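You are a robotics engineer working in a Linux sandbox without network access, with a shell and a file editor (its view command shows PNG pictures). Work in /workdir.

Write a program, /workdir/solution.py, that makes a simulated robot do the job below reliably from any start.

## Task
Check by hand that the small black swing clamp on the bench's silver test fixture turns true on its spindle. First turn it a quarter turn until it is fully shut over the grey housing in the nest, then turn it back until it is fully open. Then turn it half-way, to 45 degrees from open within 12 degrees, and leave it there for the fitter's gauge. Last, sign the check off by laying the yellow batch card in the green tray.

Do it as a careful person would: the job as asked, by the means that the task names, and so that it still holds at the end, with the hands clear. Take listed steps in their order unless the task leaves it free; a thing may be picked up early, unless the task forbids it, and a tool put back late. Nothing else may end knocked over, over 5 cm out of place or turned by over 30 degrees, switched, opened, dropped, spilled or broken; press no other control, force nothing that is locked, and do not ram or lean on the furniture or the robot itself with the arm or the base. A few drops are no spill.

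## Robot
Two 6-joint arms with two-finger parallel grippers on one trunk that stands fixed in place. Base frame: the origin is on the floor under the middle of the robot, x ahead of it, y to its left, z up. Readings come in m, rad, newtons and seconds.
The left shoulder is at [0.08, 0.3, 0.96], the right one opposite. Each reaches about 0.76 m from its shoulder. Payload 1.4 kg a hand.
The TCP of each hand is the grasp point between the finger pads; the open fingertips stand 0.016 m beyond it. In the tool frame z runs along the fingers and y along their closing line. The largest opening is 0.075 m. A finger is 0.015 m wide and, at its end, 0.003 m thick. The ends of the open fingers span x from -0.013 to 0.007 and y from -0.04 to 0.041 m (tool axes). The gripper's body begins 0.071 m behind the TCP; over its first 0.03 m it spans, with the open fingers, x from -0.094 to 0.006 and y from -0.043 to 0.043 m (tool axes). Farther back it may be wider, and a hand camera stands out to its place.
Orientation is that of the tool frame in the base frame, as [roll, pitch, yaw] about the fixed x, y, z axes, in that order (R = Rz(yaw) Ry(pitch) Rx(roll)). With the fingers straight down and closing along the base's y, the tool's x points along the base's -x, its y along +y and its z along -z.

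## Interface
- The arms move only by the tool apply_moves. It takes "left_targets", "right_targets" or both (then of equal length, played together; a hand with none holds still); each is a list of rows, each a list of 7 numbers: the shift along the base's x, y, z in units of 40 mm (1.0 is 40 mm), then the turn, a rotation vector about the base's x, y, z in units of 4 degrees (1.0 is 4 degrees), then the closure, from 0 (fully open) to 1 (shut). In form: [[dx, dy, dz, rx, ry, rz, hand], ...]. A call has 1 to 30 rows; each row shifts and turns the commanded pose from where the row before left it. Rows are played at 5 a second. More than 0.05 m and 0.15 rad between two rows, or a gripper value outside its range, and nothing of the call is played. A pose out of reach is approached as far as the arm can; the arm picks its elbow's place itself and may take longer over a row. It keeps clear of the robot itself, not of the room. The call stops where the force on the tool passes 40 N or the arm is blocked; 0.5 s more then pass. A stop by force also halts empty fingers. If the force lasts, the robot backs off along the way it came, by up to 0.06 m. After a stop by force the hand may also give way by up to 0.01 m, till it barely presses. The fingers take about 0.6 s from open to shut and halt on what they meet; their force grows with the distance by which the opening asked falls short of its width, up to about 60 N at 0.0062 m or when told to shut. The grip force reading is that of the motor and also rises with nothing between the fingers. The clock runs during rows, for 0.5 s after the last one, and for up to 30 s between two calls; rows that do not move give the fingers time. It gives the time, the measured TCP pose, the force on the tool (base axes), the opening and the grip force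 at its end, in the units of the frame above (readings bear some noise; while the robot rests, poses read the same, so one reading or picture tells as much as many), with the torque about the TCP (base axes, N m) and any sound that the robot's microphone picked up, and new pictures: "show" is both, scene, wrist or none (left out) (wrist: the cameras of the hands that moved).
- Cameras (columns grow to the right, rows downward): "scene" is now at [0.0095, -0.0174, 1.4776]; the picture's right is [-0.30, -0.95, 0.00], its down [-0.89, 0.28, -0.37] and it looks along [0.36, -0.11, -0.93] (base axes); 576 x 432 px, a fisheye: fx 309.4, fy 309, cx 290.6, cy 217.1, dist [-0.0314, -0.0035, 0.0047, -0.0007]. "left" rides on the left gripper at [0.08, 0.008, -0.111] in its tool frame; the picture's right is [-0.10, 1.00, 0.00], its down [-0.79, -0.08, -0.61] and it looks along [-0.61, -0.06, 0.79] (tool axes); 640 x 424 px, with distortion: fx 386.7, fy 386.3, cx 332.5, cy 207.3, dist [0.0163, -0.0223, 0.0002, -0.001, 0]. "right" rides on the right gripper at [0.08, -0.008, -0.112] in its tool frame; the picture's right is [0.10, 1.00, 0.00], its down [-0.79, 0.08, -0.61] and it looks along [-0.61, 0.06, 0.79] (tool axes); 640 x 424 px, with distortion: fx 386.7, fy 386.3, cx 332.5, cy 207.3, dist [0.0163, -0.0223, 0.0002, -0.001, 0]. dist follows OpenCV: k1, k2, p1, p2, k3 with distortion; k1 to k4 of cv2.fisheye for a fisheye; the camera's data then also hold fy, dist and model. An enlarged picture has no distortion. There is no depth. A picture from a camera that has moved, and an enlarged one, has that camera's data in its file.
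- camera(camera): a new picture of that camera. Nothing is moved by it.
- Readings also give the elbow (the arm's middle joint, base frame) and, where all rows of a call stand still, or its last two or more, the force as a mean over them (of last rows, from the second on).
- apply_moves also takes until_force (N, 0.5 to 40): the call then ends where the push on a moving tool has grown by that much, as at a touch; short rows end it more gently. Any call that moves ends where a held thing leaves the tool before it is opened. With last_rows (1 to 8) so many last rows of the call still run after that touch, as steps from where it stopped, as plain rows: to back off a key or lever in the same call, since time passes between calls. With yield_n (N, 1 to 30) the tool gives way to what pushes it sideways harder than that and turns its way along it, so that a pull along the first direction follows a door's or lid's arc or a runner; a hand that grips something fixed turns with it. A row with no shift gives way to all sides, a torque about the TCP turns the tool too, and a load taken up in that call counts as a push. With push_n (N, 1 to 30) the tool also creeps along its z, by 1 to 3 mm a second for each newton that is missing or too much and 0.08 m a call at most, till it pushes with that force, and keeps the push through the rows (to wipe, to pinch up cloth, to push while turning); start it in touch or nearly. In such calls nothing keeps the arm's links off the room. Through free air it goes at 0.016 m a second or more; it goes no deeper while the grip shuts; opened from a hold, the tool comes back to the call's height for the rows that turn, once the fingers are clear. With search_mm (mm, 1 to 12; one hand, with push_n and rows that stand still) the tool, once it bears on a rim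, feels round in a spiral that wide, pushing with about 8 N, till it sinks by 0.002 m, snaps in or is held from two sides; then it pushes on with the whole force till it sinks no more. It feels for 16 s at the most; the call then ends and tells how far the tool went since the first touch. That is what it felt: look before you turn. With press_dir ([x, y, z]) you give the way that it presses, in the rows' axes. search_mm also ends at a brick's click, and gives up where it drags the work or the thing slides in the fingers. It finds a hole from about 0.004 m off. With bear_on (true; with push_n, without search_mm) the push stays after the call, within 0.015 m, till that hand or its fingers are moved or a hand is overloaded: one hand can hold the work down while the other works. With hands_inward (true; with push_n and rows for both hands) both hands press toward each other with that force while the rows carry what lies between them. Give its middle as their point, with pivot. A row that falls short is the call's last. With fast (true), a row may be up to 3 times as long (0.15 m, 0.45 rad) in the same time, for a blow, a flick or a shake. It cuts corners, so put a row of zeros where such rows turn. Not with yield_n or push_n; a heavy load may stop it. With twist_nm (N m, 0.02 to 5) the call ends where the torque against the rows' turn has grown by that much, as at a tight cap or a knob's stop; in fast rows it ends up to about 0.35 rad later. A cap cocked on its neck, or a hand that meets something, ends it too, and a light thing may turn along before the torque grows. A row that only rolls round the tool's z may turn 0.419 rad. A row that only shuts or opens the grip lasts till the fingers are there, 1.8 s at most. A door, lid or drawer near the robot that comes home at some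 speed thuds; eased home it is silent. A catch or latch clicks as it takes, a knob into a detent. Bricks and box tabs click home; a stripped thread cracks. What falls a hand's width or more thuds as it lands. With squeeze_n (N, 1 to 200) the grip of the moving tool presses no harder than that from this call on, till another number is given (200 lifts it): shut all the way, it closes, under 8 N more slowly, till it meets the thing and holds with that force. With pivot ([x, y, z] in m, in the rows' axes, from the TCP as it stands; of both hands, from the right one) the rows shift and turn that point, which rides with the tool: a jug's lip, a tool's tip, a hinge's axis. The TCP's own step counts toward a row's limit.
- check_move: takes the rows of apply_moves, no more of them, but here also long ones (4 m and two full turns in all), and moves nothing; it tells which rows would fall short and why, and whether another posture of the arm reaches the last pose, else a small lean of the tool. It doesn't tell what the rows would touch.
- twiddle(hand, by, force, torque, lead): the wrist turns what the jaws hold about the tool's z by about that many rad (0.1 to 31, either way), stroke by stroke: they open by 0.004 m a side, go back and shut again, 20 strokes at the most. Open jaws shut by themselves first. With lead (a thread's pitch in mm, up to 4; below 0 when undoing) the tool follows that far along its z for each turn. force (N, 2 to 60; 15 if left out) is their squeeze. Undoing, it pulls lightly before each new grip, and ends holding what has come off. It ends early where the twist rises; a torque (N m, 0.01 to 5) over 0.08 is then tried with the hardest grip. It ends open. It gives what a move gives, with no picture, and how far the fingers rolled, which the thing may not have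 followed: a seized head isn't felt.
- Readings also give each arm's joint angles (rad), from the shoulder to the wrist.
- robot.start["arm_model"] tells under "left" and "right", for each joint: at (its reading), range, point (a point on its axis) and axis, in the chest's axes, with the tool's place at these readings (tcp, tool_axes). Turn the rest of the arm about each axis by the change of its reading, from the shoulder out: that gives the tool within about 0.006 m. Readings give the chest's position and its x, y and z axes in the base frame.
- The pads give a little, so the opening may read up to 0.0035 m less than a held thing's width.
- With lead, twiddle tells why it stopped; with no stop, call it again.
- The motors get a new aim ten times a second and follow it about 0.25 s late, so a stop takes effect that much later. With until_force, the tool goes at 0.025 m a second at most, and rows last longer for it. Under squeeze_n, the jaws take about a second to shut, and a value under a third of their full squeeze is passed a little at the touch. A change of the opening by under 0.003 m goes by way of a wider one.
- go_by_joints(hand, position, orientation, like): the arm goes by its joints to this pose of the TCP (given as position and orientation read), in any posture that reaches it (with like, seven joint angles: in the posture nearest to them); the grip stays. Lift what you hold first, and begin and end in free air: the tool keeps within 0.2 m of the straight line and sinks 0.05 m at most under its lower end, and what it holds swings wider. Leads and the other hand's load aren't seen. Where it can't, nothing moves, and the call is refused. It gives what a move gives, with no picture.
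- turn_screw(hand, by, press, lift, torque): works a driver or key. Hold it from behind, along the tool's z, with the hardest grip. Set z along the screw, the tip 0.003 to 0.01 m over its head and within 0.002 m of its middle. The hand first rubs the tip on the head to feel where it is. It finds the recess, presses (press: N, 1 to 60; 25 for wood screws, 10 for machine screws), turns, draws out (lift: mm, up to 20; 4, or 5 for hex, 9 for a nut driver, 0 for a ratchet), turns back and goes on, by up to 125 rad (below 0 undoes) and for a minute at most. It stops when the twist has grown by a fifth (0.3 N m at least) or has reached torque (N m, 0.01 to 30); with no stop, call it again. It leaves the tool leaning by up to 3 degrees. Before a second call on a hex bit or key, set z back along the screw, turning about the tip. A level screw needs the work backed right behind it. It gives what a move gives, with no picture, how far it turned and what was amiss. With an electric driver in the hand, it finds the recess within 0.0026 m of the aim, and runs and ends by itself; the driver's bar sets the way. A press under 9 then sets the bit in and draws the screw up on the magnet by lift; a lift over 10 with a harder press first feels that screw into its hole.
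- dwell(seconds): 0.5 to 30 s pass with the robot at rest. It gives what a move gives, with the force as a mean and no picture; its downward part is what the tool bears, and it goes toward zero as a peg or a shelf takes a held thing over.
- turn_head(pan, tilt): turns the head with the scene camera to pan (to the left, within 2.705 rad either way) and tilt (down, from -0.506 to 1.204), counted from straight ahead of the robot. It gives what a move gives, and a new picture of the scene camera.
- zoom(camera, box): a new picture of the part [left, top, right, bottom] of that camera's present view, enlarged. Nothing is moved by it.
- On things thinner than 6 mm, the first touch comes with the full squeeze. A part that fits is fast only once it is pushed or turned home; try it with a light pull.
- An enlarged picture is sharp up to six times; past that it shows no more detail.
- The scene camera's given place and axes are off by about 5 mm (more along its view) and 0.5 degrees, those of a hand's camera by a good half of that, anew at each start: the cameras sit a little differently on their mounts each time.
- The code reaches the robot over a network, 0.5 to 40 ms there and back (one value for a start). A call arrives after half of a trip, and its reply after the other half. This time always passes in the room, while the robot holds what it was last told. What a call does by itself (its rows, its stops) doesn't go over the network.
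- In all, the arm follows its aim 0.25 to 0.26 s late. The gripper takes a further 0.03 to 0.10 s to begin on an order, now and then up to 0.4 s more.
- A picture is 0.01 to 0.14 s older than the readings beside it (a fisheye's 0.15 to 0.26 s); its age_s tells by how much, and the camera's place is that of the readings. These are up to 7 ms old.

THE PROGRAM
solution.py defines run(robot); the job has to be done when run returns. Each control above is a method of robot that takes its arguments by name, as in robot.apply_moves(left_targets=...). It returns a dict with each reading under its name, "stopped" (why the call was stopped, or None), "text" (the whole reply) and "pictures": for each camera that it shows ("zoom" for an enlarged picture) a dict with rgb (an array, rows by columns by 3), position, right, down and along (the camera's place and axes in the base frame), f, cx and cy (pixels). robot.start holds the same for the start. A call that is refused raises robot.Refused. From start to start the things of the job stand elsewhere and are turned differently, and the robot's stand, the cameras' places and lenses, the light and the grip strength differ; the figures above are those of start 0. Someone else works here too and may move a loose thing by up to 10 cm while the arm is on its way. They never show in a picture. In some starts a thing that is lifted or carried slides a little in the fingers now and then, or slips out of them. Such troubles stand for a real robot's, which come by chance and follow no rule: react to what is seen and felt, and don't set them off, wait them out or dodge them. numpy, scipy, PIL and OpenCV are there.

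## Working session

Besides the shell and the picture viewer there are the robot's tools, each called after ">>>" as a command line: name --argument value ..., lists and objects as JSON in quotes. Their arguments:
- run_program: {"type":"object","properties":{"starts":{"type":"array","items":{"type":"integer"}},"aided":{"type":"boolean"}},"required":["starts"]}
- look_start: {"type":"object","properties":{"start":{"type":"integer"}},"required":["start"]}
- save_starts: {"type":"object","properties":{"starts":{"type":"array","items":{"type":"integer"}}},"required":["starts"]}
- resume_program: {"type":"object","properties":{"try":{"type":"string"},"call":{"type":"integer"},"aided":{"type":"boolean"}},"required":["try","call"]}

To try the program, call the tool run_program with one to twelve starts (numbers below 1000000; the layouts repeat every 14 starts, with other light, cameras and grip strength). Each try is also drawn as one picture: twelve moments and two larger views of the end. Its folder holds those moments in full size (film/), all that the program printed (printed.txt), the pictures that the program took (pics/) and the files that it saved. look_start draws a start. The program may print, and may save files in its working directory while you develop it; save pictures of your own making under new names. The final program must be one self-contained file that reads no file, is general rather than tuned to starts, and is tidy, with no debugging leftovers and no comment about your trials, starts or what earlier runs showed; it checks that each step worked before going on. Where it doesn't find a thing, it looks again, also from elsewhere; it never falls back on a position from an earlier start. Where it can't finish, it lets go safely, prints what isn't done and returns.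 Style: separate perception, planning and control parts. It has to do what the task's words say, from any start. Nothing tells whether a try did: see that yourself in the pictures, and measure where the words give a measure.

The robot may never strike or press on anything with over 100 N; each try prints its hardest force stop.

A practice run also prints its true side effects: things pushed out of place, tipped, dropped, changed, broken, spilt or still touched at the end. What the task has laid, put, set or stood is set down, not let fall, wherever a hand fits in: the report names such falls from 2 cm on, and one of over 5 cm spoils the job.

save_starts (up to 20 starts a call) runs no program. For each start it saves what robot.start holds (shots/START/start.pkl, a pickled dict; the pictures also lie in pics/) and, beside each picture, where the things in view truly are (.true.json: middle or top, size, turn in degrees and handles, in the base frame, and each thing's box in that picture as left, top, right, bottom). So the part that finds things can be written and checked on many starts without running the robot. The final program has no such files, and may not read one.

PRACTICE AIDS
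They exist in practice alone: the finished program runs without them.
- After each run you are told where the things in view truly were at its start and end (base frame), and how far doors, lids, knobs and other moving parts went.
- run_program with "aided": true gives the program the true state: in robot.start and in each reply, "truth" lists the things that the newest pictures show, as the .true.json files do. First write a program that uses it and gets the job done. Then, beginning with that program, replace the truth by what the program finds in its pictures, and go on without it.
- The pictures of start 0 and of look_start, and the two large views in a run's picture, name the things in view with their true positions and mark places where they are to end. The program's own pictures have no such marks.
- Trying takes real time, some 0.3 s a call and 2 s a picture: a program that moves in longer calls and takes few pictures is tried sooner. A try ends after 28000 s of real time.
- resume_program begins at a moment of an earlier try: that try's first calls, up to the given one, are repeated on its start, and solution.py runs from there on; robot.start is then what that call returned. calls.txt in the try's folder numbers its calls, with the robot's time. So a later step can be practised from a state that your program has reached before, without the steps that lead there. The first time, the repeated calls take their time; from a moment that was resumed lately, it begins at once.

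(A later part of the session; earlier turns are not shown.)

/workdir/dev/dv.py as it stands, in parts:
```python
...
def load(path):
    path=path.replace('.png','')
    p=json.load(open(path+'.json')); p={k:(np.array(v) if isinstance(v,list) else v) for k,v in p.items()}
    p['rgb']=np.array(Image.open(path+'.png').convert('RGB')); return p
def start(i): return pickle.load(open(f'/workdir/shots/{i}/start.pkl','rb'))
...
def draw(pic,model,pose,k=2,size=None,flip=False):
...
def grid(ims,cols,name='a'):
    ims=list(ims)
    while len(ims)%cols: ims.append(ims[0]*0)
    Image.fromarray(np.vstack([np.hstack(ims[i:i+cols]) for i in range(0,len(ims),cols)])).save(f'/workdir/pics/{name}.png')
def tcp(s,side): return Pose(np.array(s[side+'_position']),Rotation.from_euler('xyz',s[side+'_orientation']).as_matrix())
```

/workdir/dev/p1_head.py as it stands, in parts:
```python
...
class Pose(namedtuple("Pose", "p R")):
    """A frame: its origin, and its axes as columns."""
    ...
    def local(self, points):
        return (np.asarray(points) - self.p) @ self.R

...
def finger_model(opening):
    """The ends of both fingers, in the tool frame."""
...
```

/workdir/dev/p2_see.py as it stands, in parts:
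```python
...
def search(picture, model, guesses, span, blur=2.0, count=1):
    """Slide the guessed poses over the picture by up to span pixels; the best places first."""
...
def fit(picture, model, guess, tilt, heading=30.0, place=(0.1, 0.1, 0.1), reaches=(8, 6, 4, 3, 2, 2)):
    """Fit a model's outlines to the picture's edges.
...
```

```bash
cd /workdir/dev; cat p5_ctl.py dbg.py dv.py mont.py
```

```text
# =============================================================================
# Control
# =============================================================================


class Setback(Exception):
    """Something was not as expected; the step may be tried afresh."""


class Arm:
    """One soft arm: keeps track of the commanded pose, which the measured one trails."""

    def __init__(self, robot, side):
        self.robot, self.side = robot, side
        self.kinematics = Kinematics(robot.start, side)
        self.camera = HandCamera(robot, self)
        self.read(robot.start)
        self.command, self.opening = self.pose, min(self.width, JAW_SPAN)

    def read(self, reply):
        axes = Rotation.from_euler("xyz", reply[self.side + "_orientation"]).as_matrix()
        self.pose = Pose(np.array(reply[self.side + "_position"]), axes)
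        self.angles = np.array(reply[self.side + "_joint angles"])[self.kinematics.joints]
        self.width = reply[self.side + "_width"]
        self.torque = np.array(reply[self.side + "_wrist_torque"])

    def follow(self, path, step=0.03, turn=7.0, rest=1, **options):
        """Command (pose, opening) pairs in rows of at most this step and turn, then rest."""
        rows = []
        for pose, opening in path:
            shift, twist = pose.p - self.command.p, np.degrees(turn_between(self.command.R, pose.R))
            count = int(np.ceil(max(np.linalg.norm(shift) / step, np.linalg.norm(twist) / turn, 1)))
            for width in np.linspace(self.opening, opening, count + 1)[1:]:
                rows.append([*(shift / 0.04 / count), *(twist / 4 / count), np.clip(1 - width / JAW_SPAN, 0, 1)])
            self.command, self.opening = pose, opening
        rows = np.array(rows + [[0] * 6 + rows[-1][6:]] * rest)
        for chunk in np.array_split(rows, -(-len(rows) // 30)):
            reply = self.robot.apply_moves(**{self.side + "_targets": chunk.tolist()}, **options)
            self.read(reply)
            if reply["stopped"]:
                self.command = self.pose
                raise Setback(f"the {self.side} arm was stopped: {reply['stopped']}")

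    def move(self, *poses, **options):
        self.follow([(pose, self.opening) for pose in poses], **options)

    def shift(self, by, **options):
        self.move(self.command.shifted(by), **options)

    def set_jaws(self, opening, squeeze=None):
        options = {"squeeze_n": squeeze} if squeeze else {}
        self.follow([(self.command, opening)], rest=4, **options)

    def travel(self, goal, opening=None, step=0.03):
        """Go through free air with the joints turning evenly."""
        angles = self.kinematics.solve(goal)
        if angles is None:
            raise Setback(f"a pose is out of the {self.side} arm's reach")
        count = int(abs(angles - self.angles).max() / 0.06) + 2
        poses = [self.kinematics.forward(a)[0] for a in np.linspace(self.angles, angles, count)[1:-1]]
        self.follow([(pose, self.opening if opening is None else opening) for pose in poses + [goal]], step)

    def reach(self, goal, tolerance=0.002, tries=4, step=0.008):
        """Bring the measured pose to the goal, leading the command by what the arm trails."""
        for _ in range(tries):
            self.move(Pose(self.command.p + goal.p - self.pose.p, goal.R @ self.pose.R.T @ self.command.R),
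                      step=step, turn=3.5)
            if np.linalg.norm(goal.p - self.pose.p) < tolerance:
                break
        return np.linalg.norm(goal.p - self.pose.p)

    def rest(self):
        """Rise clear of the bench and draw aside."""
        goal = rest_pose(self.kinematics)
        if np.linalg.norm(goal.p - self.pose.p) > 0.03:
            if self.pose.p[2] < goal.p[2] - 0.06:
                self.move(Pose(np.r_[self.command.p[:2], goal.p[2] - 0.04], self.command.R), step=0.02)
            self.travel(goal)


class ClampHand:
    """Turns the clamp in strokes, and checks each with the head camera."""

    STANDOFF, SQUEEZE = 0.085, 40
    STOP_TORQUE = 0.7

    def __init__(self, eyes, arm, open_clamp):
        self.eyes, self.arm, self.open_clamp = eyes, arm, open_clamp
        self.angle, self.post = OPEN, open_clamp.p
        self.limits = None

    def standoff(self, yaw, distance=STANDOFF):
        return grip_pose(self.post, yaw, self.angle, yaw, False).backed(distance).shifted(0.008 * UP)

    def circle_to(self, yaw, opening, distance=STANDOFF):
        start = bearing(self.arm.command.R[:, 2])
        yaws = np.linspace(start, yaw, int(abs(yaw - start) / 5) + 2)[1:]
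        self.arm.follow([(self.standoff(y, distance), opening) for y in yaws])

    def sight(self, span):
        """Locate the post with the hand's camera."""
        expected = Pose(self.post, spin(self.angle) @ self.open_clamp.R)
        for _ in range(2):
            seen = self.arm.camera.find(clamp_model(self.angle), expected, span, least=0.55)
            if seen and abs(wrap(seen.heading - expected.heading)) < 15:
                self.post = seen.p
                return
        raise Setback("the hand's camera does not see the clamp")

    def come_near(self):
        yaw = self.arm.kinematics.azimuth(self.post)
        self.arm.travel(self.standoff(yaw, 0.11).shifted(0.015 * UP), 0.066)
        self.sight(120)
        self.arm.move(self.standoff(yaw))
        self.sight(60)
        self.limits = yaw_limits(self.arm.kinematics, self.post, self.open_clamp.heading)

    def take_hold(self, stroke):
        arm = self.arm

        def grip():
            return grip_pose(self.post, self.open_clamp.heading + self.angle, self.angle,
                             stroke.yaw, stroke.by_ends)

        self.circle_to(stroke.yaw, 0.066 if stroke.by_ends else 0.04)
        arm.move(grip().backed(0.065), step=0.008)
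        self.sight(60)
        arm.reach(grip().backed(0.048), tries=2)
        self.sight(30)
        arm.reach(grip().backed(0.03))
        if arm.reach(grip(), tolerance=0.003, tries=2) > 0.007:
            raise Setback("the hand does not get to the clamp's tab")
        arm.set_jaws(0, self.SQUEEZE)
        self.check_hold(stroke)

    def check_hold(self, stroke):
        if abs(self.arm.width - (TAB_LENGTH if stroke.by_ends else TAB_THICKNESS)) > 0.006:
            raise Setback("the clamp's tab is not in the fingers")

    def swing(self, start, end):
        """Carry the tab round the spindle, which sinks as it shuts."""
        hand = self.arm.command
        angles = np.linspace(start, end, int(abs(end - start) / 2.5) + 2)[1:]
        self.arm.move(*(hand.swung(self.post, a - start).shifted(UP * (clamp_lift(a) - clamp_lift(start)))
                        for a in angles), rest=2)

    def turn_home(self, stroke):
        """Turn on in small steps until the stop is felt; True if it was."""
        way = 1 if stroke.end > HALF_WAY else -1
        angle = way * max(way * stroke.end - 6, way * stroke.start)
        self.swing(stroke.start, angle)
        while way * (angle - stroke.end) < 16:
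            self.swing(angle, angle + 2 * way)
            angle += 2 * way
            if -way * self.arm.torque[2] > self.STOP_TORQUE and way * (angle - stroke.end) > -1:
                return True
        return False

    def let_go(self, opening):
        """Open and back off, rising, since the arm droops as it draws in."""
        self.arm.set_jaws(opening)
        hand = self.arm.command
        distance = max(self.STANDOFF - (self.post - hand.p) @ hand.R[:, 2], 0.02)
        self.arm.move(hand.backed(0.008).shifted(0.012 * UP), hand.backed(distance).shifted(0.016 * UP), step=0.008)

    def inspect(self):
        """Swing the hand out of the head camera's way and read the clamp's angle."""
        side = -np.sign(self.arm.kinematics.shoulder[1])
        for aside, distance in ((38, 0.1), (45, 0.16)):
            self.circle_to(self.arm.kinematics.azimuth(self.post) + side * aside, self.arm.opening, distance)
            angle = self.eyes.clamp_angle(self.open_clamp)
            if angle is not None:
                return angle
        raise Unfinished("the clamp's angle cannot be seen")

    def turn_to(self, goal):
        for _ in range(6):
            stroke = plan_stroke(self.angle, goal, self.open_clamp.heading, self.limits)
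            if stroke is None:
                break
            at_stop = False
            try:
                self.take_hold(stroke)
                if goal != HALF_WAY and abs(stroke.end - goal) < 1:
                    at_stop = self.turn_home(stroke)
                else:
                    self.swing(stroke.start, stroke.end)
            except Setback as setback:
                print("Trying again:", setback)
            self.let_go(0.066 if stroke.by_ends else 0.04)
            self.angle = self.inspect()
            if abs(self.angle - goal) < 5 and (at_stop or goal == HALF_WAY):
                print(f"The clamp stands at {self.angle:.0f} degrees from open.")
                return
        raise Unfinished(f"the clamp did not get to {goal:.0f} degrees")


class CardHands:
    """Slides the card over the bench's edge, pinches it there and lays it in the tray."""

    PRESS, SQUEEZE = 0.007, 20

    def __init__(self, eyes, arms):
        self.eyes, self.arms = eyes, arms

    def sight(self, arm, expected, span, within):
        seen = arm.camera.find(CARD, expected, span, least=0.4)
        if not seen or np.linalg.norm(seen.p - expected.p) > within:
            raise Setback("the card is not where it was")
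        return seen

    def press(self, arm, goal):
        """Lower the shut fingers until they stall on the card, then a little more."""
        arm.reach(goal.shifted(0.005 * UP), tries=1)
        for _ in range(8):
            before = arm.pose.p[2]
            arm.shift(-0.004 * UP)
            if before - arm.pose.p[2] < 0.0015 and arm.pose.p[2] < goal.p[2] + 0.006:
                arm.shift(-(self.PRESS - 0.003) * UP)
                return
        raise Setback("the fingers did not meet the card")

    def drag(self, arm, shift):
        """Move the pressing fingers by a shift, then take the strain out of the arm."""
        goal = arm.pose.p + shift * (1 + 0.002 / np.linalg.norm(shift))
        for _ in range(16):
            left = (goal - arm.pose.p) * [1, 1, 0]
            distance = np.linalg.norm(left)
            if left @ shift < 0.002 * np.linalg.norm(shift) or np.linalg.norm(arm.command.p - arm.pose.p) > 0.07:
                break
            arm.shift(left * min(1, 0.04 / distance), step=0.006)
        arm.shift((arm.pose.p - arm.command.p) * [1, 1, 0], step=0.006)

    def slide(self, pincher, survey):
        card, tray, edge = survey
        shift = plan_slide(pincher.kinematics, card, tray, edge)
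        if shift is None:
            raise Unfinished("there is no free way for the card to the bench's edge")
        point = card.p + edge.R[:, 0] * np.clip(0.034 - wanted_inset(card, edge), 0, 0.018)
        plans = [(*press_pose(arm.kinematics, point, shift), arm) for arm in self.arms]
        _, pose, arm = max(plans, key=lambda plan: plan[0] - 12 * (plan[2] is pincher and plan[0] > 0))
        if pose is None:
            raise Unfinished("the card is out of reach")
        on_card = card.local(point)
        arm.travel(pose.shifted(0.11 * UP), 0)
        arm.move(pose.shifted(0.05 * UP), step=0.015, squeeze_n=self.SQUEEZE)
        try:
            seen = self.sight(arm, card, 90, 0.045)
            arm.reach(pose.shifted(seen.place(on_card) - point + 0.018 * UP), tries=1)
            seen = self.sight(arm, seen, 30, 0.01)
            self.press(arm, pose.shifted(seen.place(on_card) - point))
            pinned = self.eyes.card_near(card)
            if pinned and np.linalg.norm(pinned.p - card.p) > 0.004:
                raise Setback("the card has been moved")
            self.drag(arm, shift if pinned else 0.6 * shift)
        finally:
            arm.shift(0.06 * UP, step=0.01)

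    def pinch(self, arm, survey):
        """Pinch the overhang and lift the card."""
        card, _, edge = survey
        pose = pinch_pose(arm.kinematics, card, edge)
        on_card, outward = card.local(pose.p), -edge.R[:, 0]
        clear = outward * (overhang(card, edge) - 0.002)
        arm.travel(pose.shifted(clear + 0.11 * UP), PINCH_OPENING)
        arm.move(pose.shifted(clear + 0.055 * UP), step=0.015)
        seen = card

        def grip():
            return Pose(seen.p + spin(seen.heading) @ on_card, pose.R)

        try:
            seen = self.sight(arm, seen, 90, 0.045)
            arm.reach(grip().shifted(clear), tolerance=0.004, tries=2)
            seen = self.sight(arm, seen, 40, 0.015)
            still = self.eyes.card_near(card)
            if not still or np.linalg.norm(still.p - card.p) > 0.004:
                raise Setback("the card has been moved")
            arm.reach(grip().shifted(0.012 * outward), tries=2)
            seen = self.sight(arm, seen, 20, 0.01)
            arm.reach(grip())
        except Setback:
            arm.move(Pose(np.r_[(pose.p + clear)[:2], arm.command.p[2]], pose.R), step=0.008)
            raise
        arm.set_jaws(0, self.SQUEEZE)
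        lifted = arm.command.shifted(0.065 * UP - 0.02 * outward)
        arm.move(lifted, lifted.shifted(0.03 * UP - 0.05 * outward), step=0.008)

    def held_corners(self, arm):
        """The card as the head camera sees it in the fingers, and its corners in the tool frame."""
        for _ in range(2):
            card = self.eyes.held_card(arm.pose)
            if card:
                return card, arm.pose.local(card.place(CARD[0][1])) * [1, 0, 1]
        raise Setback("the card is not in the fingers")

    def lay(self, arm, tray):
        for _ in range(4):
            _, held = self.held_corners(arm)
            self.eyes.look()
            tray = self.eyes.tray(tray) or tray
            path = plan_lay(arm.kinematics, held, tray)
            if path is None:
                raise Unfinished("the card does not fit into the tray from here")
            above = path[0][0].shifted(0.055 * UP)
            if np.linalg.norm(above.p - arm.pose.p) < 0.015 and np.linalg.norm(turn_between(above.R, arm.pose.R)) < 0.2:
                break
            if above.p[2] > arm.command.p[2] + 0.005:
                arm.shift(UP * (above.p[2] - arm.command.p[2]), step=0.01)
            arm.move(above, step=0.015, turn=4)
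        arm.reach(path[0][0], tries=2)
        lead = arm.command.p - arm.pose.p
        arm.follow([(pose.shifted(lead), opening) for pose, opening in path[1:]], step=0.004, turn=2.5)
        arm.reach(path[-1][0], tolerance=0.003, tries=1)
        hand = arm.command
        away = hand.shifted(-0.012 * spin(bearing(hand.R[:, 2]))[:, 0] + 0.006 * UP)
        arm.move(away, away.backed(0.03), step=0.004)
        arm.move(away.backed(0.08), step=0.01)

    def put_in_tray(self):
        for _ in range(12):
            for arm in self.arms:
                arm.rest()
            survey = self.eyes.survey()
            if not survey.card or not survey.tray:
                raise Unfinished("the card or the tray cannot be found")
            if lies_in(survey.card, survey.tray):
                print("The card lies in the tray.")
                return
            if not survey.edge:
                raise Unfinished("the card does not lie flat by the bench's edge")
            arm = min(self.arms, key=lambda arm: np.linalg.norm(arm.kinematics.shoulder - survey.tray.p))
            try:
                if can_pinch(arm.kinematics, *survey):
                    self.pinch(arm, survey)
                    self.lay(arm, survey.tray)
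                else:
                    self.slide(arm, survey)
            except Setback as setback:
                print("Trying again:", setback)
        raise Unfinished("the card did not get into the tray")


# =============================================================================
# The job
# =============================================================================


def check_clamp(eyes, arms, to_do):
    open_clamp = eyes.find_clamp()
    if open_clamp is None:
        raise Unfinished("the clamp cannot be found")
    arm = min(arms, key=lambda arm: np.linalg.norm(arm.kinematics.shoulder - open_clamp.p))
    hand = ClampHand(eyes, arm, open_clamp)
    hand.come_near()
    for goal in (SHUT, OPEN, HALF_WAY):
        hand.turn_to(goal)
        to_do.pop(0)


def run(robot):
    to_do = ["shut the clamp", "open the clamp", "set the clamp half-way", "lay the card in the tray"]
    eyes, arms = Eyes(robot), [Arm(robot, side) for side in ("left", "right")]
    try:
        for arm in arms:
            arm.rest()
        eyes.survey()
        check_clamp(eyes, arms, to_do)
        CardHands(eyes, arms).put_in_tray()
        print("Done.")
    except (Unfinished, Setback, robot.Refused) as trouble:
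        print(f"Stopped, as {trouble}. Not done: {', '.join(to_do)}.")


# ---- development wrapper
import time as _time
_MODE = "@MODE@"
class _Spy:
    def __init__(s, robot):
        s._r=robot; s.start=robot.start; s.Refused=robot.Refused
    def __getattr__(s, name):
        f=getattr(s._r,name)
        def g(**kw):
            r=f(**kw)
            if name=='apply_moves':
                import sys
                fr=sys._getframe(1); names=[]
                arm=fr.f_locals.get('self')
                while fr and len(names)<5: names.append(fr.f_code.co_name); fr=fr.f_back
                names=[n for n in names if n not in('follow','move','shift','put_in_tray','run','_run','check_clamp')]
                side=arm.side; p=np.array(r[side+'_position']); R=Rotation.from_euler('xyz',r[side+'_orientation']).as_matrix()
                tr={t['name']:t for t in r.get('truth',[])}; ex=''
                if 'test fixture clamp' in tr and p[0]>.6: ex+=' ang %.1f'%tr['test fixture clamp']['now']
                elif 'batch card' in tr: ex+=' card %s %s %s'%tuple(tr['batch card'].get(k) for k in('centre','yaw','tilt'))
                print('M %.0f'%r['t'],side[0],'<'.join(names[:2]),np.round(p,3).tolist(),'yaw%.0f'%bearing(R[:,2]),'e',np.round((p-arm.command.p)*1e3).astype(int).tolist(),'F',np.round(r[side+'_contact_force']).astype(int).tolist(),'Tz',r[side+'_wrist_torque'][2],'w',r[side+'_width'],r.get('heard',''),r['stopped'] or '',ex)
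            return r
        return g
def _fmt(v):
    if isinstance(v,Pose): return '(%.3f %.3f %.3f h%.1f t%.1f)'%(*v.p,v.heading,v.tilt)
    if isinstance(v,(tuple,list)): return '['+' '.join(map(_fmt,v))+']'
    if isinstance(v,np.ndarray): return str(np.round(v,3).tolist())
    if isinstance(v,float): return '%.3f'%v
    return str(v)
_q=[]
_fit=fit
def fit(*a,**k):
    m=_fit(*a,**k); _q.append(round(float(m.quality),2)); return m
def _wrap(owner,name,post=lambda v,a:v):
    f=owner[name] if isinstance(owner,dict) else getattr(owner,name)
    def g(*a,**k):
        _q.clear(); t=_time.process_time(); v=f(*a,**k); print('V',name,_fmt(post(v,a)),'q',_q[-4:],'cpu%.1f'%(_time.process_time()-t)); return v
    if isinstance(owner,dict): owner[name]=g
    else: setattr(owner,name,g)
for _n in('survey','card_near','held_card','find_clamp','clamp_angle'): _wrap(Eyes,_n)
_wrap(HandCamera,'find',lambda v,a:(v,np.round(np.median(a[0].offsets,0)*1e3,1) if a[0].offsets else None))
for _n in('yaw_limits','plan_stroke','plan_slide'): _wrap(globals(),_n)
_wrap(globals(),'plan_lay',lambda v,a:(v and (v[0][0].p,bearing(v[0][0].R[:,2])),a[1][:,[0,2]],a[2]))
if _MODE=='card':
    def check_clamp(*a): pass
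if _MODE=='clamp':
    CardHands.put_in_tray=lambda s:None
_run=run
def run(robot): _run(_Spy(robot))
import pickle,json,glob,sys
from PIL import Image
for f in ('p1_head','p2_see','p3_eyes','p4_plan','p5_ctl'): exec(open('/workdir/dev/'+f+'.py').read())
def load(path):
    path=path.replace('.png','')
    p=json.load(open(path+'.json')); p={k:(np.array(v) if isinstance(v,list) else v) for k,v in p.items()}
    p['rgb']=np.array(Image.open(path+'.png').convert('RGB')); return p
def start(i): return pickle.load(open(f'/workdir/shots/{i}/start.pkl','rb'))
def truth(i): return {t['name']:t for c in('left','right','scene') for t in json.load(open(f'/workdir/shots/{i}/pics/000_{c}.true.json'))['things']}
def draw(pic,model,pose,k=2,size=None,flip=False):
    im=cv2.resize((255*(pic['rgb']/255.)**.75).astype(np.uint8),None,fx=k,fy=k,interpolation=cv2.INTER_CUBIC)
    o=outline(pic,model,pose,3.)
    for q,s in zip(o.pixels,o.signs): cv2.circle(im,tuple(int(round((v+.5)*k-.5)) for v in q),1,[(0,255,255),(255,0,0),(255,0,255)][s],-1)
    if size:
        w,h=size;c=o.pixels.mean(0)*k if len(o.pixels) else (0,0)
        im=cv2.copyMakeBorder(im,h,h,w,w,cv2.BORDER_CONSTANT); u,v=int(c[0])+w,int(c[1])+h
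        im=im[v-h//2:v+h//2,u-w//2:u+w//2]
    return im[::-1,::-1] if flip else im
def grid(ims,cols,name='a'):
    ims=list(ims)
    while len(ims)%cols: ims.append(ims[0]*0)
    Image.fromarray(np.vstack([np.hstack(ims[i:i+cols]) for i in range(0,len(ims),cols)])).save(f'/workdir/pics/{name}.png')
def tcp(s,side): return Pose(np.array(s[side+'_position']),Rotation.from_euler('xyz',s[side+'_orientation']).as_matrix())
import sys,numpy as np
from PIL import Image,ImageDraw
out,cols,w=sys.argv[1],int(sys.argv[2]),int(sys.argv[3]); fs=sys.argv[4:]
ims=[]
for f in fs:
    im=Image.open(f).convert('RGB')
    if f.endswith(('left.png','right.png')): im=im.rotate(180)
    im=im.resize((w,int(im.height*w/im.width)),Image.LANCZOS); ImageDraw.Draw(im).text((3,3),f.split('/')[-3][-12:]+' '+f.split('/')[-1] if f.count('/')>1 else f,fill=(255,0,255)); ims.append(im)
rows=[ims[i:i+cols] for i in range(0,len(ims),cols)]
H=sum(max(i.height for i in r) for r in rows)
M=Image.new('RGB',(cols*w,H));y=0
for r in rows:
    for j,i in enumerate(r): M.paste(i,(j*w,y))
    y+=max(i.height for i in r)
M.save('/workdir/pics/'+out+'.png')
```

```bash
cd /workdir/runs; ls; cut -c1-190 011_start3/printed.txt | head -90; ls 011_start3/pics | head -60
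```

```text
002_start1
003_start0
004_start0
005_start0
006_start0
007_start12
008_start12
009_start12
010_start12
011_start3
M 2 l rest [0.301, 0.244, 1.005] yaw-65 e [-1, 0, -4] F [0, 0, -2] Tz 0.02 w 0.075    card [0.418, -0.078, 0.88] -68.0 0
M 6 l travel<rest [0.234, 0.505, 1.045] yaw49 e [0, -2, -4] F [2, 1, -2] Tz 0.01 w 0.075    card [0.418, -0.078, 0.88] -68.0 0
M 9 r rest [0.292, -0.377, 1.005] yaw-151 e [0, 0, -4] F [-3, 1, -4] Tz -0.01 w 0.075    card [0.418, -0.078, 0.88] -68.0 0
M 12 r travel<rest [0.232, -0.505, 1.045] yaw-51 e [-2, 2, -4] F [1, 0, -1] Tz 0.04 w 0.075    card [0.418, -0.078, 0.88] -68.0 0
V survey [(0.423 -0.089 0.880 h111.7 t0.2) (0.483 -0.322 0.880 h100.0 t0.2) (0.325 -0.088 0.880 h-0.8 t0.0)] q [1.0, 1.0, 1.0, 0.99] cpu0.7
V find_clamp (0.754 0.144 1.038 h-89.9 t0.1) q [0.72] cpu0.6
M 21 l travel<come_near [0.522, 0.446, 1.044] yaw18 e [-129, 279, -52] F [-4, -1, 0] Tz 0.01 w 0.066    card [0.418, -0.078, 0.88] -68.0 0
M 25 l travel<come_near [0.65, 0.17, 1.1] yaw-12 e [-1, 3, 3] F [-2, 1, 2] Tz 0.02 w 0.066    ang 0.0
V find [(0.743 0.145 1.068 h-91.0 t2.5) None] q [0.3, 0.9, 0.89] cpu0.5
M 26 l come_near [0.661, 0.166, 1.115] yaw-12 e [-2, 3, 4] F [-6, 2, -1] Tz 0.0 w 0.066    ang 0.0
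V find [(0.743 0.145 1.067 h-90.6 t2.2) None] q [0.25, 0.92, 0.44] cpu0.6
V yaw_limits [-45.780 19.220] q [] cpu0.1
V plan_stroke [True -17.936 0.000 38.156] q [] cpu0.0
M 28 l circle_to<take_hold [0.663, 0.169, 1.114] yaw-18 e [-3, -1, 3] F [-5, 0, 0] Tz 0.04 w 0.066    ang 0.0
M 29 l take_hold<turn_to [0.676, 0.16, 1.105] yaw-18 e [-3, 2, 3] F [-6, 1, -1] Tz -0.05 w 0.066    ang 0.0
V find [(0.742 0.144 1.066 h-90.2 t2.4) None] q [0.33, 0.87, 0.31] cpu0.5
M 31 l reach<take_hold [0.695, 0.152, 1.104] yaw-18 e [-2, 3, 4] F [-5, 2, -1] Tz -0.02 w 0.066    ang 0.0
V find [(0.738 0.145 1.064 h-88.2 t3.4) None] q [0.36, 0.81, 0.58] cpu0.5
M 33 l reach<take_hold [0.708, 0.146, 1.101] yaw-18 e [-2, 2, 5] F [-6, 2, -1] Tz -0.04 w 0.066    ang 0.0
M 34 l reach<take_hold [0.737, 0.137, 1.101] yaw-18 e [-2, 2, 5] F [-8, 2, -2] Tz -0.05 w 0.066    ang 0.0
M 37 l set_jaws<take_hold [0.737, 0.136, 1.102] yaw-18 e [-2, 1, 6] F [-5, 2, 0] Tz -0.06 w 0.0385    ang 0.0
M 41 l swing<turn_to [0.741, 0.142, 1.096] yaw21 e [-4, 5, 4] F [-16, 6, -1] Tz -0.07 w 0.0385    ang 39.9
M 43 l set_jaws<let_go [0.742, 0.14, 1.099] yaw21 e [-2, 3, 7] F [-8, 4, -1] Tz 0.05 w 0.0664    ang 40.1
M 46 l let_go<turn_to [0.665, 0.107, 1.1] yaw20 e [3, 0, -9] F [8, -3, 2] Tz -0.07 w 0.0664    ang 40.1
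M 50 l circle_to<inspect [0.676, 0.218, 1.113] yaw-51 e [-2, -1, 5] F [-7, 0, -2] Tz 0.05 w 0.0664    ang 40.1
V clamp_angle 40.169 q [0.51, 0.34, 0.25, 0.81] cpu0.8
V plan_stroke [False -45.780 44.156 90.000] q [] cpu0.0
M 52 l circle_to<take_hold [0.684, 0.205, 1.095] yaw-46 e [2, 2, -10] F [8, 0, 0] Tz -0.03 w 0.0405    ang 40.1
M 53 l take_hold<turn_to [0.693, 0.19, 1.103] yaw-46 e [-3, 2, 7] F [-6, 1, -2] Tz -0.05 w 0.0405    ang 40.1
V find [(0.741 0.141 1.061 h-49.4 t4.5) None] q [0.47, 1.0, 0.61] cpu0.5
M 55 l reach<take_hold [0.711, 0.173, 1.092] yaw-46 e [-2, 2, 6] F [-8, 2, 0] Tz -0.04 w 0.0405    ang 40.1
V find [(0.740 0.140 1.060 h-49.5 t5.0) None] q [0.49, 0.9, 0.9] cpu0.5
M 57 l reach<take_hold [0.722, 0.159, 1.093] yaw-46 e [-2, 2, 6] F [-8, 0, -1] Tz -0.05 w 0.0405    ang 40.1
M 59 l reach<take_hold [0.744, 0.137, 1.09] yaw-46 e [-1, 2, 4] F [-14, 1, -3] Tz -0.06 w 0.0405    ang 40.1
M 61 l set_jaws<take_hold [0.744, 0.135, 1.084] yaw-47 e [0, 0, -2] F [1, 0, 0] Tz 0.11 w 0.0079    ang 42.8
M 65 l swing<turn_home [0.744, 0.144, 1.082] yaw-6 e [-3, 5, -1] F [-8, 3, 0] Tz -0.23 w 0.0077    ang 82.0
M 66 l swing<turn_home [0.744, 0.144, 1.082] yaw-4 e [-3, 5, -1] F [-10, 4, 0] Tz -0.27 w 0.0077    ang 84.3
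M 68 l swing<turn_home [0.744, 0.145, 1.082] yaw-2 e [-3, 6, -1] F [-11, 5, 0] Tz -0.24 w 0.0077    ang 86.1
M 69 l swing<turn_home [0.744, 0.145, 1.082] yaw-0 e [-4, 6, -1] F [-10, 4, 0] Tz -0.24 w 0.0077    ang 88.3
M 70 l swing<turn_home [0.744, 0.146, 1.081] yaw2 e [-4, 6, -1] F [-9, 4, 0] Tz -0.34 w 0.0079 click   ang 89.7
M 71 l swing<turn_home [0.744, 0.145, 1.081] yaw4 e [-4, 5, -1] F [-14, 6, 0] Tz -0.71 w 0.0081    ang 90.0
M 73 l set_jaws<let_go [0.746, 0.143, 1.087] yaw4 e [-2, 3, 5] F [-7, 3, -1] Tz -0.05 w 0.04    ang 90.0
M 76 l let_go<turn_to [0.659, 0.133, 1.091] yaw4 e [3, 0, -8] F [5, -2, 0] Tz -0.04 w 0.04    ang 90.0
M 79 l circle_to<inspect [0.677, 0.213, 1.106] yaw-51 e [-3, -2, 6] F [-7, -1, -1] Tz 0.02 w 0.04    ang 90.0
V clamp_angle 89.892 q [0.29, 0.49, 0.87, 0.87] cpu0.9
The clamp stands at 90 degrees from open.
V plan_stroke [False -0.044 89.892 44.156] q [] cpu0.0
M 83 l circle_to<take_hold [0.657, 0.141, 1.102] yaw-0 e [-2, 1, 5] F [-5, 2, 0] Tz -0.03 w 0.04    ang 90.0
M 84 l take_hold<turn_to [0.676, 0.138, 1.093] yaw-0 e [-4, -2, 5] F [-6, 2, -1] Tz 0.06 w 0.04    ang 90.0
V find [(0.737 0.150 1.064 h0.9 t1.7) None] q [0.15, 0.9, 0.38] cpu0.5
M 86 l reach<take_hold [0.694, 0.15, 1.092] yaw-0 e [-3, -2, 5] F [-6, 1, -2] Tz 0.07 w 0.04    ang 90.0
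V find [(0.738 0.150 1.063 h-0.9 t3.2) None] q [0.31, 0.85, 0.33] cpu0.5
M 88 l reach<take_hold [0.712, 0.149, 1.092] yaw0 e [-3, -2, 7] F [-6, 2, -1] Tz 0.04 w 0.04    ang 90.0
M 90 l reach<take_hold [0.742, 0.15, 1.092] yaw0 e [-3, -2, 8] F [-8, 2, -1] Tz 0.04 w 0.04    ang 90.0
M 92 l set_jaws<take_hold [0.742, 0.15, 1.091] yaw0 e [-2, -2, 7] F [-7, 1, 0] Tz 0.04 w 0.0075    ang 89.8
M 97 l swing<turn_to [0.743, 0.14, 1.094] yaw-46 e [-1, -7, 5] F [-11, -1, -3] Tz 0.1 w 0.0075    ang 43.4
M 99 l set_jaws<let_go [0.743, 0.143, 1.096] yaw-46 e [-1, -4, 8] F [-5, -1, -2] Tz 0.03 w 0.0396    ang 43.9
M 102 l let_go<turn_to [0.684, 0.209, 1.096] yaw-46 e [3, -3, -9] F [6, 0, 0] Tz 0.05 w 0.0396    ang 43.9
M 103 l circle_to<inspect [0.674, 0.222, 1.103] yaw-50 e [-2, -2, 4] F [-8, -1, -1] Tz 0.05 w 0.0396    ang 43.9
V clamp_angle 43.896 q [0.84, 0.32, 0.25, 0.81] cpu0.9
V plan_stroke [False -45.780 44.156 44.156] q [] cpu0.0
M 105 l circle_to<take_hold [0.684, 0.209, 1.096] yaw-46 e [2, 1, -8] F [6, 0, 1] Tz -0.03 w 0.0396    ang 43.9
M 106 l take_hold<turn_to [0.693, 0.194, 1.1] yaw-46 e [-2, 0, 5] F [-7, 0, -1] Tz -0.03 w 0.0396    ang 43.9
V find [(0.741 0.141 1.060 h-45.9 t4.4) None] q [0.45, 0.91, 0.41] cpu0.4
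M 108 l reach<take_hold [0.711, 0.174, 1.094] yaw-46 e [-1, 1, 6] F [-8, 0, -1] Tz -0.08 w 0.0396    ang 43.9
V find [(0.740 0.141 1.060 h-45.9 t4.3) None] q [0.48, 0.84, 0.86] cpu0.5
M 110 l reach<take_hold [0.721, 0.16, 1.094] yaw-46 e [-2, 1, 8] F [2, 1, 2] Tz -0.01 w 0.0396    ang 43.9
M 111 l reach<take_hold [0.743, 0.139, 1.092] yaw-46 e [-1, 2, 8] F [-15, 1, -3] Tz -0.1 w 0.0396    ang 43.9
M 114 l set_jaws<take_hold [0.743, 0.136, 1.09] yaw-46 e [-1, -1, 6] F [0, 0, 1] Tz 0.15 w 0.0079    ang 43.0
M 115 l swing<turn_to [0.743, 0.136, 1.09] yaw-46 e [-1, -1, 6] F [1, 1, 1] Tz 0.12 w 0.0079    ang 43.0
M 117 l set_jaws<let_go [0.743, 0.136, 1.088] yaw-46 e [-1, -1, 4] F [-9, 1, -3] Tz -0.02 w 0.0398    ang 42.9
M 120 l let_go<turn_to [0.683, 0.2, 1.092] yaw-46 e [3, -2, -9] F [7, 0, 1] Tz 0.06 w 0.0398    ang 42.9
M 121 l circle_to<inspect [0.677, 0.213, 1.107] yaw-51 e [-2, -3, 7] F [-6, -1, -2] Tz 0.05 w 0.0398    ang 42.9
V clamp_angle 42.961 q [0.7, 0.35, 0.24, 0.83] cpu0.8
V plan_stroke [False -45.780 44.156 44.156] q [] cpu0.0
M 123 l circle_to<take_hold [0.686, 0.2, 1.087] yaw-46 e [2, 1, -13] F [6, 1, 0] Tz -0.02 w 0.0398    ang 42.9
M 124 l take_hold<turn_to [0.694, 0.186, 1.098] yaw-46 e [-3, 1, 6] F [-7, 0, -1] Tz -0.01 w 0.0398    ang 42.9
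V find [(0.741 0.141 1.061 h-46.4 t4.3) None] q [0.45, 0.95, 0.43] cpu0.4
M 126 l reach<take_hold [0.71, 0.174, 1.092] yaw-46 e [-2, 2, 5] F [-8, 0, -1] Tz -0.02 w 0.0398    ang 42.9
V find [(0.740 0.140 1.060 h-47.3 t5.1) None] q [0.48, 0.9, 0.9] cpu0.5
M 128 l reach<take_hold [0.722, 0.158, 1.093] yaw-46 e [-2, 1, 6] F [-8, 1, -2] Tz -0.05 w 0.0398    ang 42.9
M 130 l reach<take_hold [0.744, 0.137, 1.091] yaw-46 e [-2, 1, 5] F [-17, 2, -4] Tz -0.04 w 0.0398    ang 42.9
M 132 l set_jaws<take_hold [0.744, 0.135, 1.093] yaw-46 e [-2, 0, 7] F [6, 1, 3] Tz 0.09 w 0.0077    ang 43.3
M 133 l swing<turn_to [0.744, 0.135, 1.093] yaw-46 e [-2, 0, 7] F [6, 0, 4] Tz 0.12 w 0.0077    ang 43.2
M 135 l set_jaws<let_go [0.744, 0.136, 1.088] yaw-46 e [-1, 0, 2] F [-2, 1, -2] Tz -0.09 w 0.0398    ang 43.0
M 138 l let_go<turn_to [0.684, 0.198, 1.094] yaw-46 e [3, -3, -9] F [7, 0, 2] Tz 0.04 w 0.0398    ang 43.0
M 139 l circle_to<inspect [0.678, 0.211, 1.106] yaw-51 e [-2, -4, 6] F [-8, -1, -2] Tz 0.06 w 0.0398    ang 43.0
V clamp_angle 43.006 q [0.68, 0.33, 0.24, 0.83] cpu0.8
V plan_stroke [False -45.780 44.156 44.156] q [] cpu0.0
M 141 l circle_to<take_hold [0.686, 0.198, 1.086] yaw-46 e [2, 0, -14] F [6, 0, -1] Tz 0.0 w 0.0398    ang 43.0
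000_left.json
000_left.png
000_right.json
000_right.png
000_scene.json
000_scene.png
007_scene.json
007_scene.png
009_scene.json
009_scene.png
010_zoom.json
010_zoom.png
011_scene.json
011_scene.png
013_scene.json
013_scene.png
014_zoom.json
014_zoom.png
015_zoom.json
015_zoom.png
019_left.json
019_left.png
021_left.json
021_left.png
024_left.json
024_left.png
027_left.json
027_left.png
038_zoom.json
038_zoom.png
041_left.json
041_left.png
044_left.json
044_left.png
061_zoom.json
061_zoom.png
065_left.json
065_left.png
067_left.json
067_left.png
078_zoom.json
078_zoom.png
081_left.json
081_left.png
083_left.json
083_left.png
093_zoom.json
093_zoom.png
097_left.json
097_left.png
099_left.json
099_left.png
109_zoom.json
109_zoom.png
112_left.json
112_left.png
114_left.json
114_left.png
125_zoom.json
125_zoom.png
```

```bash
cd /workdir; python3 dev/mont.py a 2 640 runs/011_start3/pics/{000,021,027,044,067,083}_left.png; head -40 runs/011_start3/calls.txt | cut -c1-150; cat runs/011_start3/pics/027_left.json
```

```text
1 2.2 s apply_moves
2 6.5 s apply_moves
3 8.6 s apply_moves
4 11.6 s apply_moves
5 12.8 s turn_head
6 13.8 s dwell
7 13.8 s camera
8 13.9 s zoom
9 15.7 s turn_head
10 16.7 s dwell
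11 16.7 s camera
12 16.7 s zoom
13 16.9 s zoom
14 21.0 s apply_moves
15 24.8 s apply_moves
16 24.8 s camera
17 26.2 s apply_moves
18 26.3 s camera
19 28.1 s apply_moves
20 29.4 s apply_moves
21 29.5 s camera
22 31.3 s apply_moves
23 31.3 s camera
24 33.0 s apply_moves
25 34.5 s apply_moves
26 37.0 s apply_moves
27 41.1 s apply_moves
28 42.9 s apply_moves
29 46.2 s apply_moves
30 49.9 s apply_moves
31 50.0 s zoom
32 51.9 s apply_moves
33 53.2 s apply_moves
34 53.3 s camera
35 55.4 s apply_moves
36 55.4 s camera
37 57.2 s apply_moves
38 58.7 s apply_moves
39 61.3 s apply_moves
40 65.4 s apply_moves
{"position": [0.5934, 0.1941, 1.0232], "right": [0.3079, 0.946, 0.1011], "down": [-0.6176, 0.1179, 0.7776], "along": [0.7238, -0.3019, 0.6206], "f": 386.7, "cx": 332.5, "cy": 207.3, "fy": 386.3, "dist": [0.0163, -0.0223, 0.0002, -0.001, 0], "model": "radial", "age_s": 0.023}
```

View /workdir/pics/a.png

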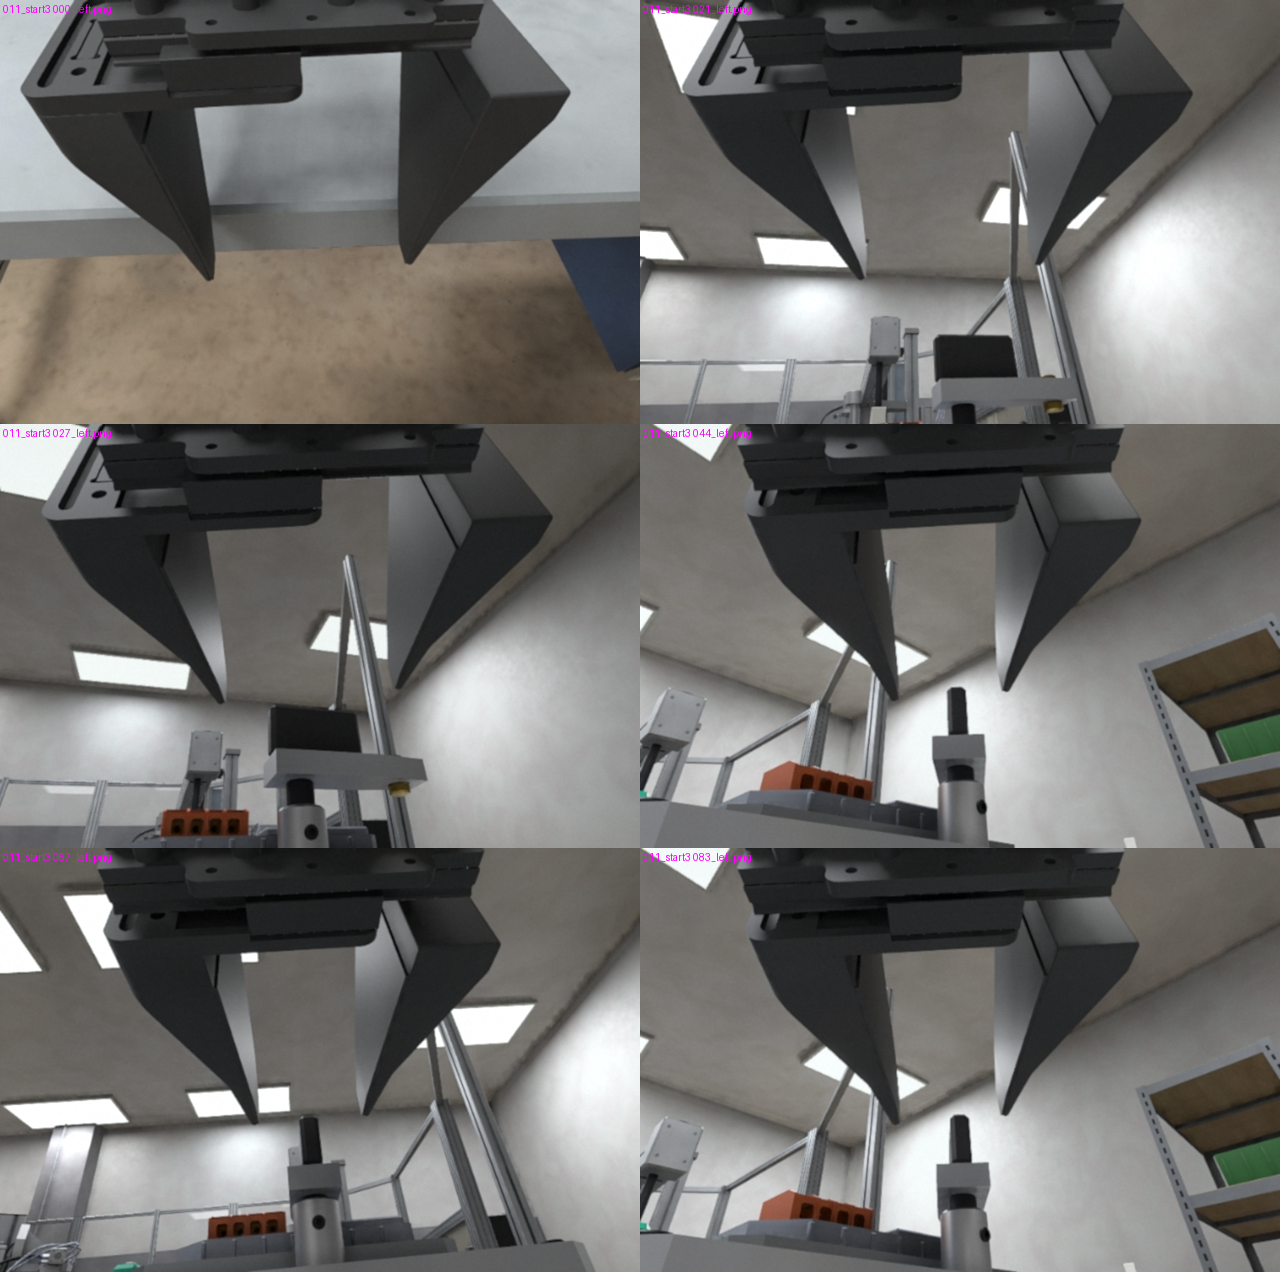

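```bash
cd /workdir/dev; cat > t9.py <<'E'
from dv import *
import re
# hand pose from camera data: use the fixed mount
s=start(3); h0=tcp(s,'left'); p0=s['pictures']['left']
def camR(p): return np.array([p['right'],p['down'],p['along']]).T
Rm=h0.R.T@camR(p0); pm=h0.local(p0['position'])
ims=[]
for n,w in ((0,.075),(19,.066),(21,.066),(24,.066),(27,.066),(41,.0405),(44,.0405),(65,.04),(67,.04),(81,.0396),(83,.0396)):
    p=load(f'/workdir/runs/011_start3/pics/{n:03d}_left')
    R=camR(p)@Rm.T; hand=Pose(p['position']-R@pm,R)
    model=finger_model(w)
    m=fit(p,model,search(p,model,[hand],18)[0],tilt=.1,heading=.1,place=(.004,)*3,reaches=(4,3,2,2))
    print(n,round(m.quality,2),np.round(hand.local(m.pose.p)*1e3,1))
    ims.append(draw(p,model,m.pose,2,(600,300),True))
grid(ims[:9],3)
for i in range(20):
    s=start(i); o=[]
    for side in('left','right'):
        p=s['pictures'][side]; hand=tcp(s,side); model=finger_model(s[side+'_width'])
        m=fit(p,model,search(p,model,[hand],18)[0],tilt=.1,heading=.1,place=(.004,)*3,reaches=(4,3,2,2))
        o+=[round(m.quality,2),np.round(hand.local(m.pose.p)*1e3,1).tolist()]
    print(i,o)
E
python3 t9.py
```

```text
0 0.67 [-0.9 -1.2  4.1]
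19 0.31 [-0.3 -0.9  2.6]
21 0.3 [-0.4 -1.   2.4]
24 0.36 [-0.1 -0.8  1.1]
27 0.41 [-0.2 -0.9  1.7]
41 0.46 [-0.2 -1.2  2.7]
44 0.49 [-0.4 -1.1  3.2]
65 0.15 [-5.9  3.2 -2.7]
67 0.3 [ 0.4 -1.1  1.6]
81 0.45 [-0.  -1.2  2.5]
83 0.48 [-0.5 -1.1  3.4]
0 [np.float64(0.68), [1.8, 1.8, -3.7], np.float64(0.57), [3.1, 2.9, 1.6]]
1 [np.float64(0.65), [2.4, 1.8, -3.8], np.float64(0.63), [0.2, 1.1, 0.2]]
2 [np.float64(0.67), [-2.3, -1.5, 0.3], np.float64(0.54), [1.1, -4.3, -0.3]]
3 [np.float64(0.67), [-0.9, -1.2, 4.1], np.float64(0.64), [0.4, -0.1, 0.6]]
4 [np.float64(0.68), [-3.6, 2.2, -2.6], np.float64(0.62), [-0.5, -5.6, -2.1]]
5 [np.float64(0.59), [4.4, -0.0, -3.7], np.float64(0.57), [1.9, -2.4, 1.9]]
6 [np.float64(0.69), [0.4, 2.4, 1.8], np.float64(0.6), [-1.0, -2.0, 1.1]]
7 [np.float64(0.66), [-0.2, -2.4, -0.1], np.float64(0.61), [6.6, 0.4, -3.3]]
8 [np.float64(0.68), [1.1, -5.8, -1.6], np.float64(0.6), [1.4, 0.8, -2.2]]
9 [np.float64(0.68), [4.8, -5.6, -2.6], np.float64(0.6), [-1.2, 2.0, 2.9]]
10 [np.float64(0.67), [-0.2, -1.1, 0.1], np.float64(0.63), [5.4, 0.1, -3.9]]
11 [np.float64(0.66), [3.1, -2.8, -2.7], np.float64(0.62), [0.3, 2.3, 3.9]]
12 [np.float64(0.65), [3.8, -1.7, 2.6], np.float64(0.56), [-3.2, -2.9, 0.7]]
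13 [np.float64(0.66), [1.8, -0.6, -2.5], np.float64(0.59), [3.3, 0.7, -1.9]]
14 [np.float64(0.66), [2.1, 2.5, -0.6], np.float64(0.56), [3.2, 0.6, -2.3]]
15 [np.float64(0.66), [-2.5, -0.8, 0.3], np.float64(0.59), [-2.9, 2.2, 1.4]]
16 [np.float64(0.67), [-3.1, -0.7, 0.7], np.float64(0.52), [4.5, -6.9, -3.4]]
17 [np.float64(0.68), [-1.0, 3.3, -0.6], np.float64(0.65), [-0.6, -0.5, -3.8]]
18 [np.float64(0.66), [1.6, -2.0, -3.5], np.float64(0.6), [-0.2, -3.7, -2.3]]
19 [np.float64(0.64), [3.8, -0.6, -3.5], np.float64(0.28), [1.3, 5.1, -1.8]]
```

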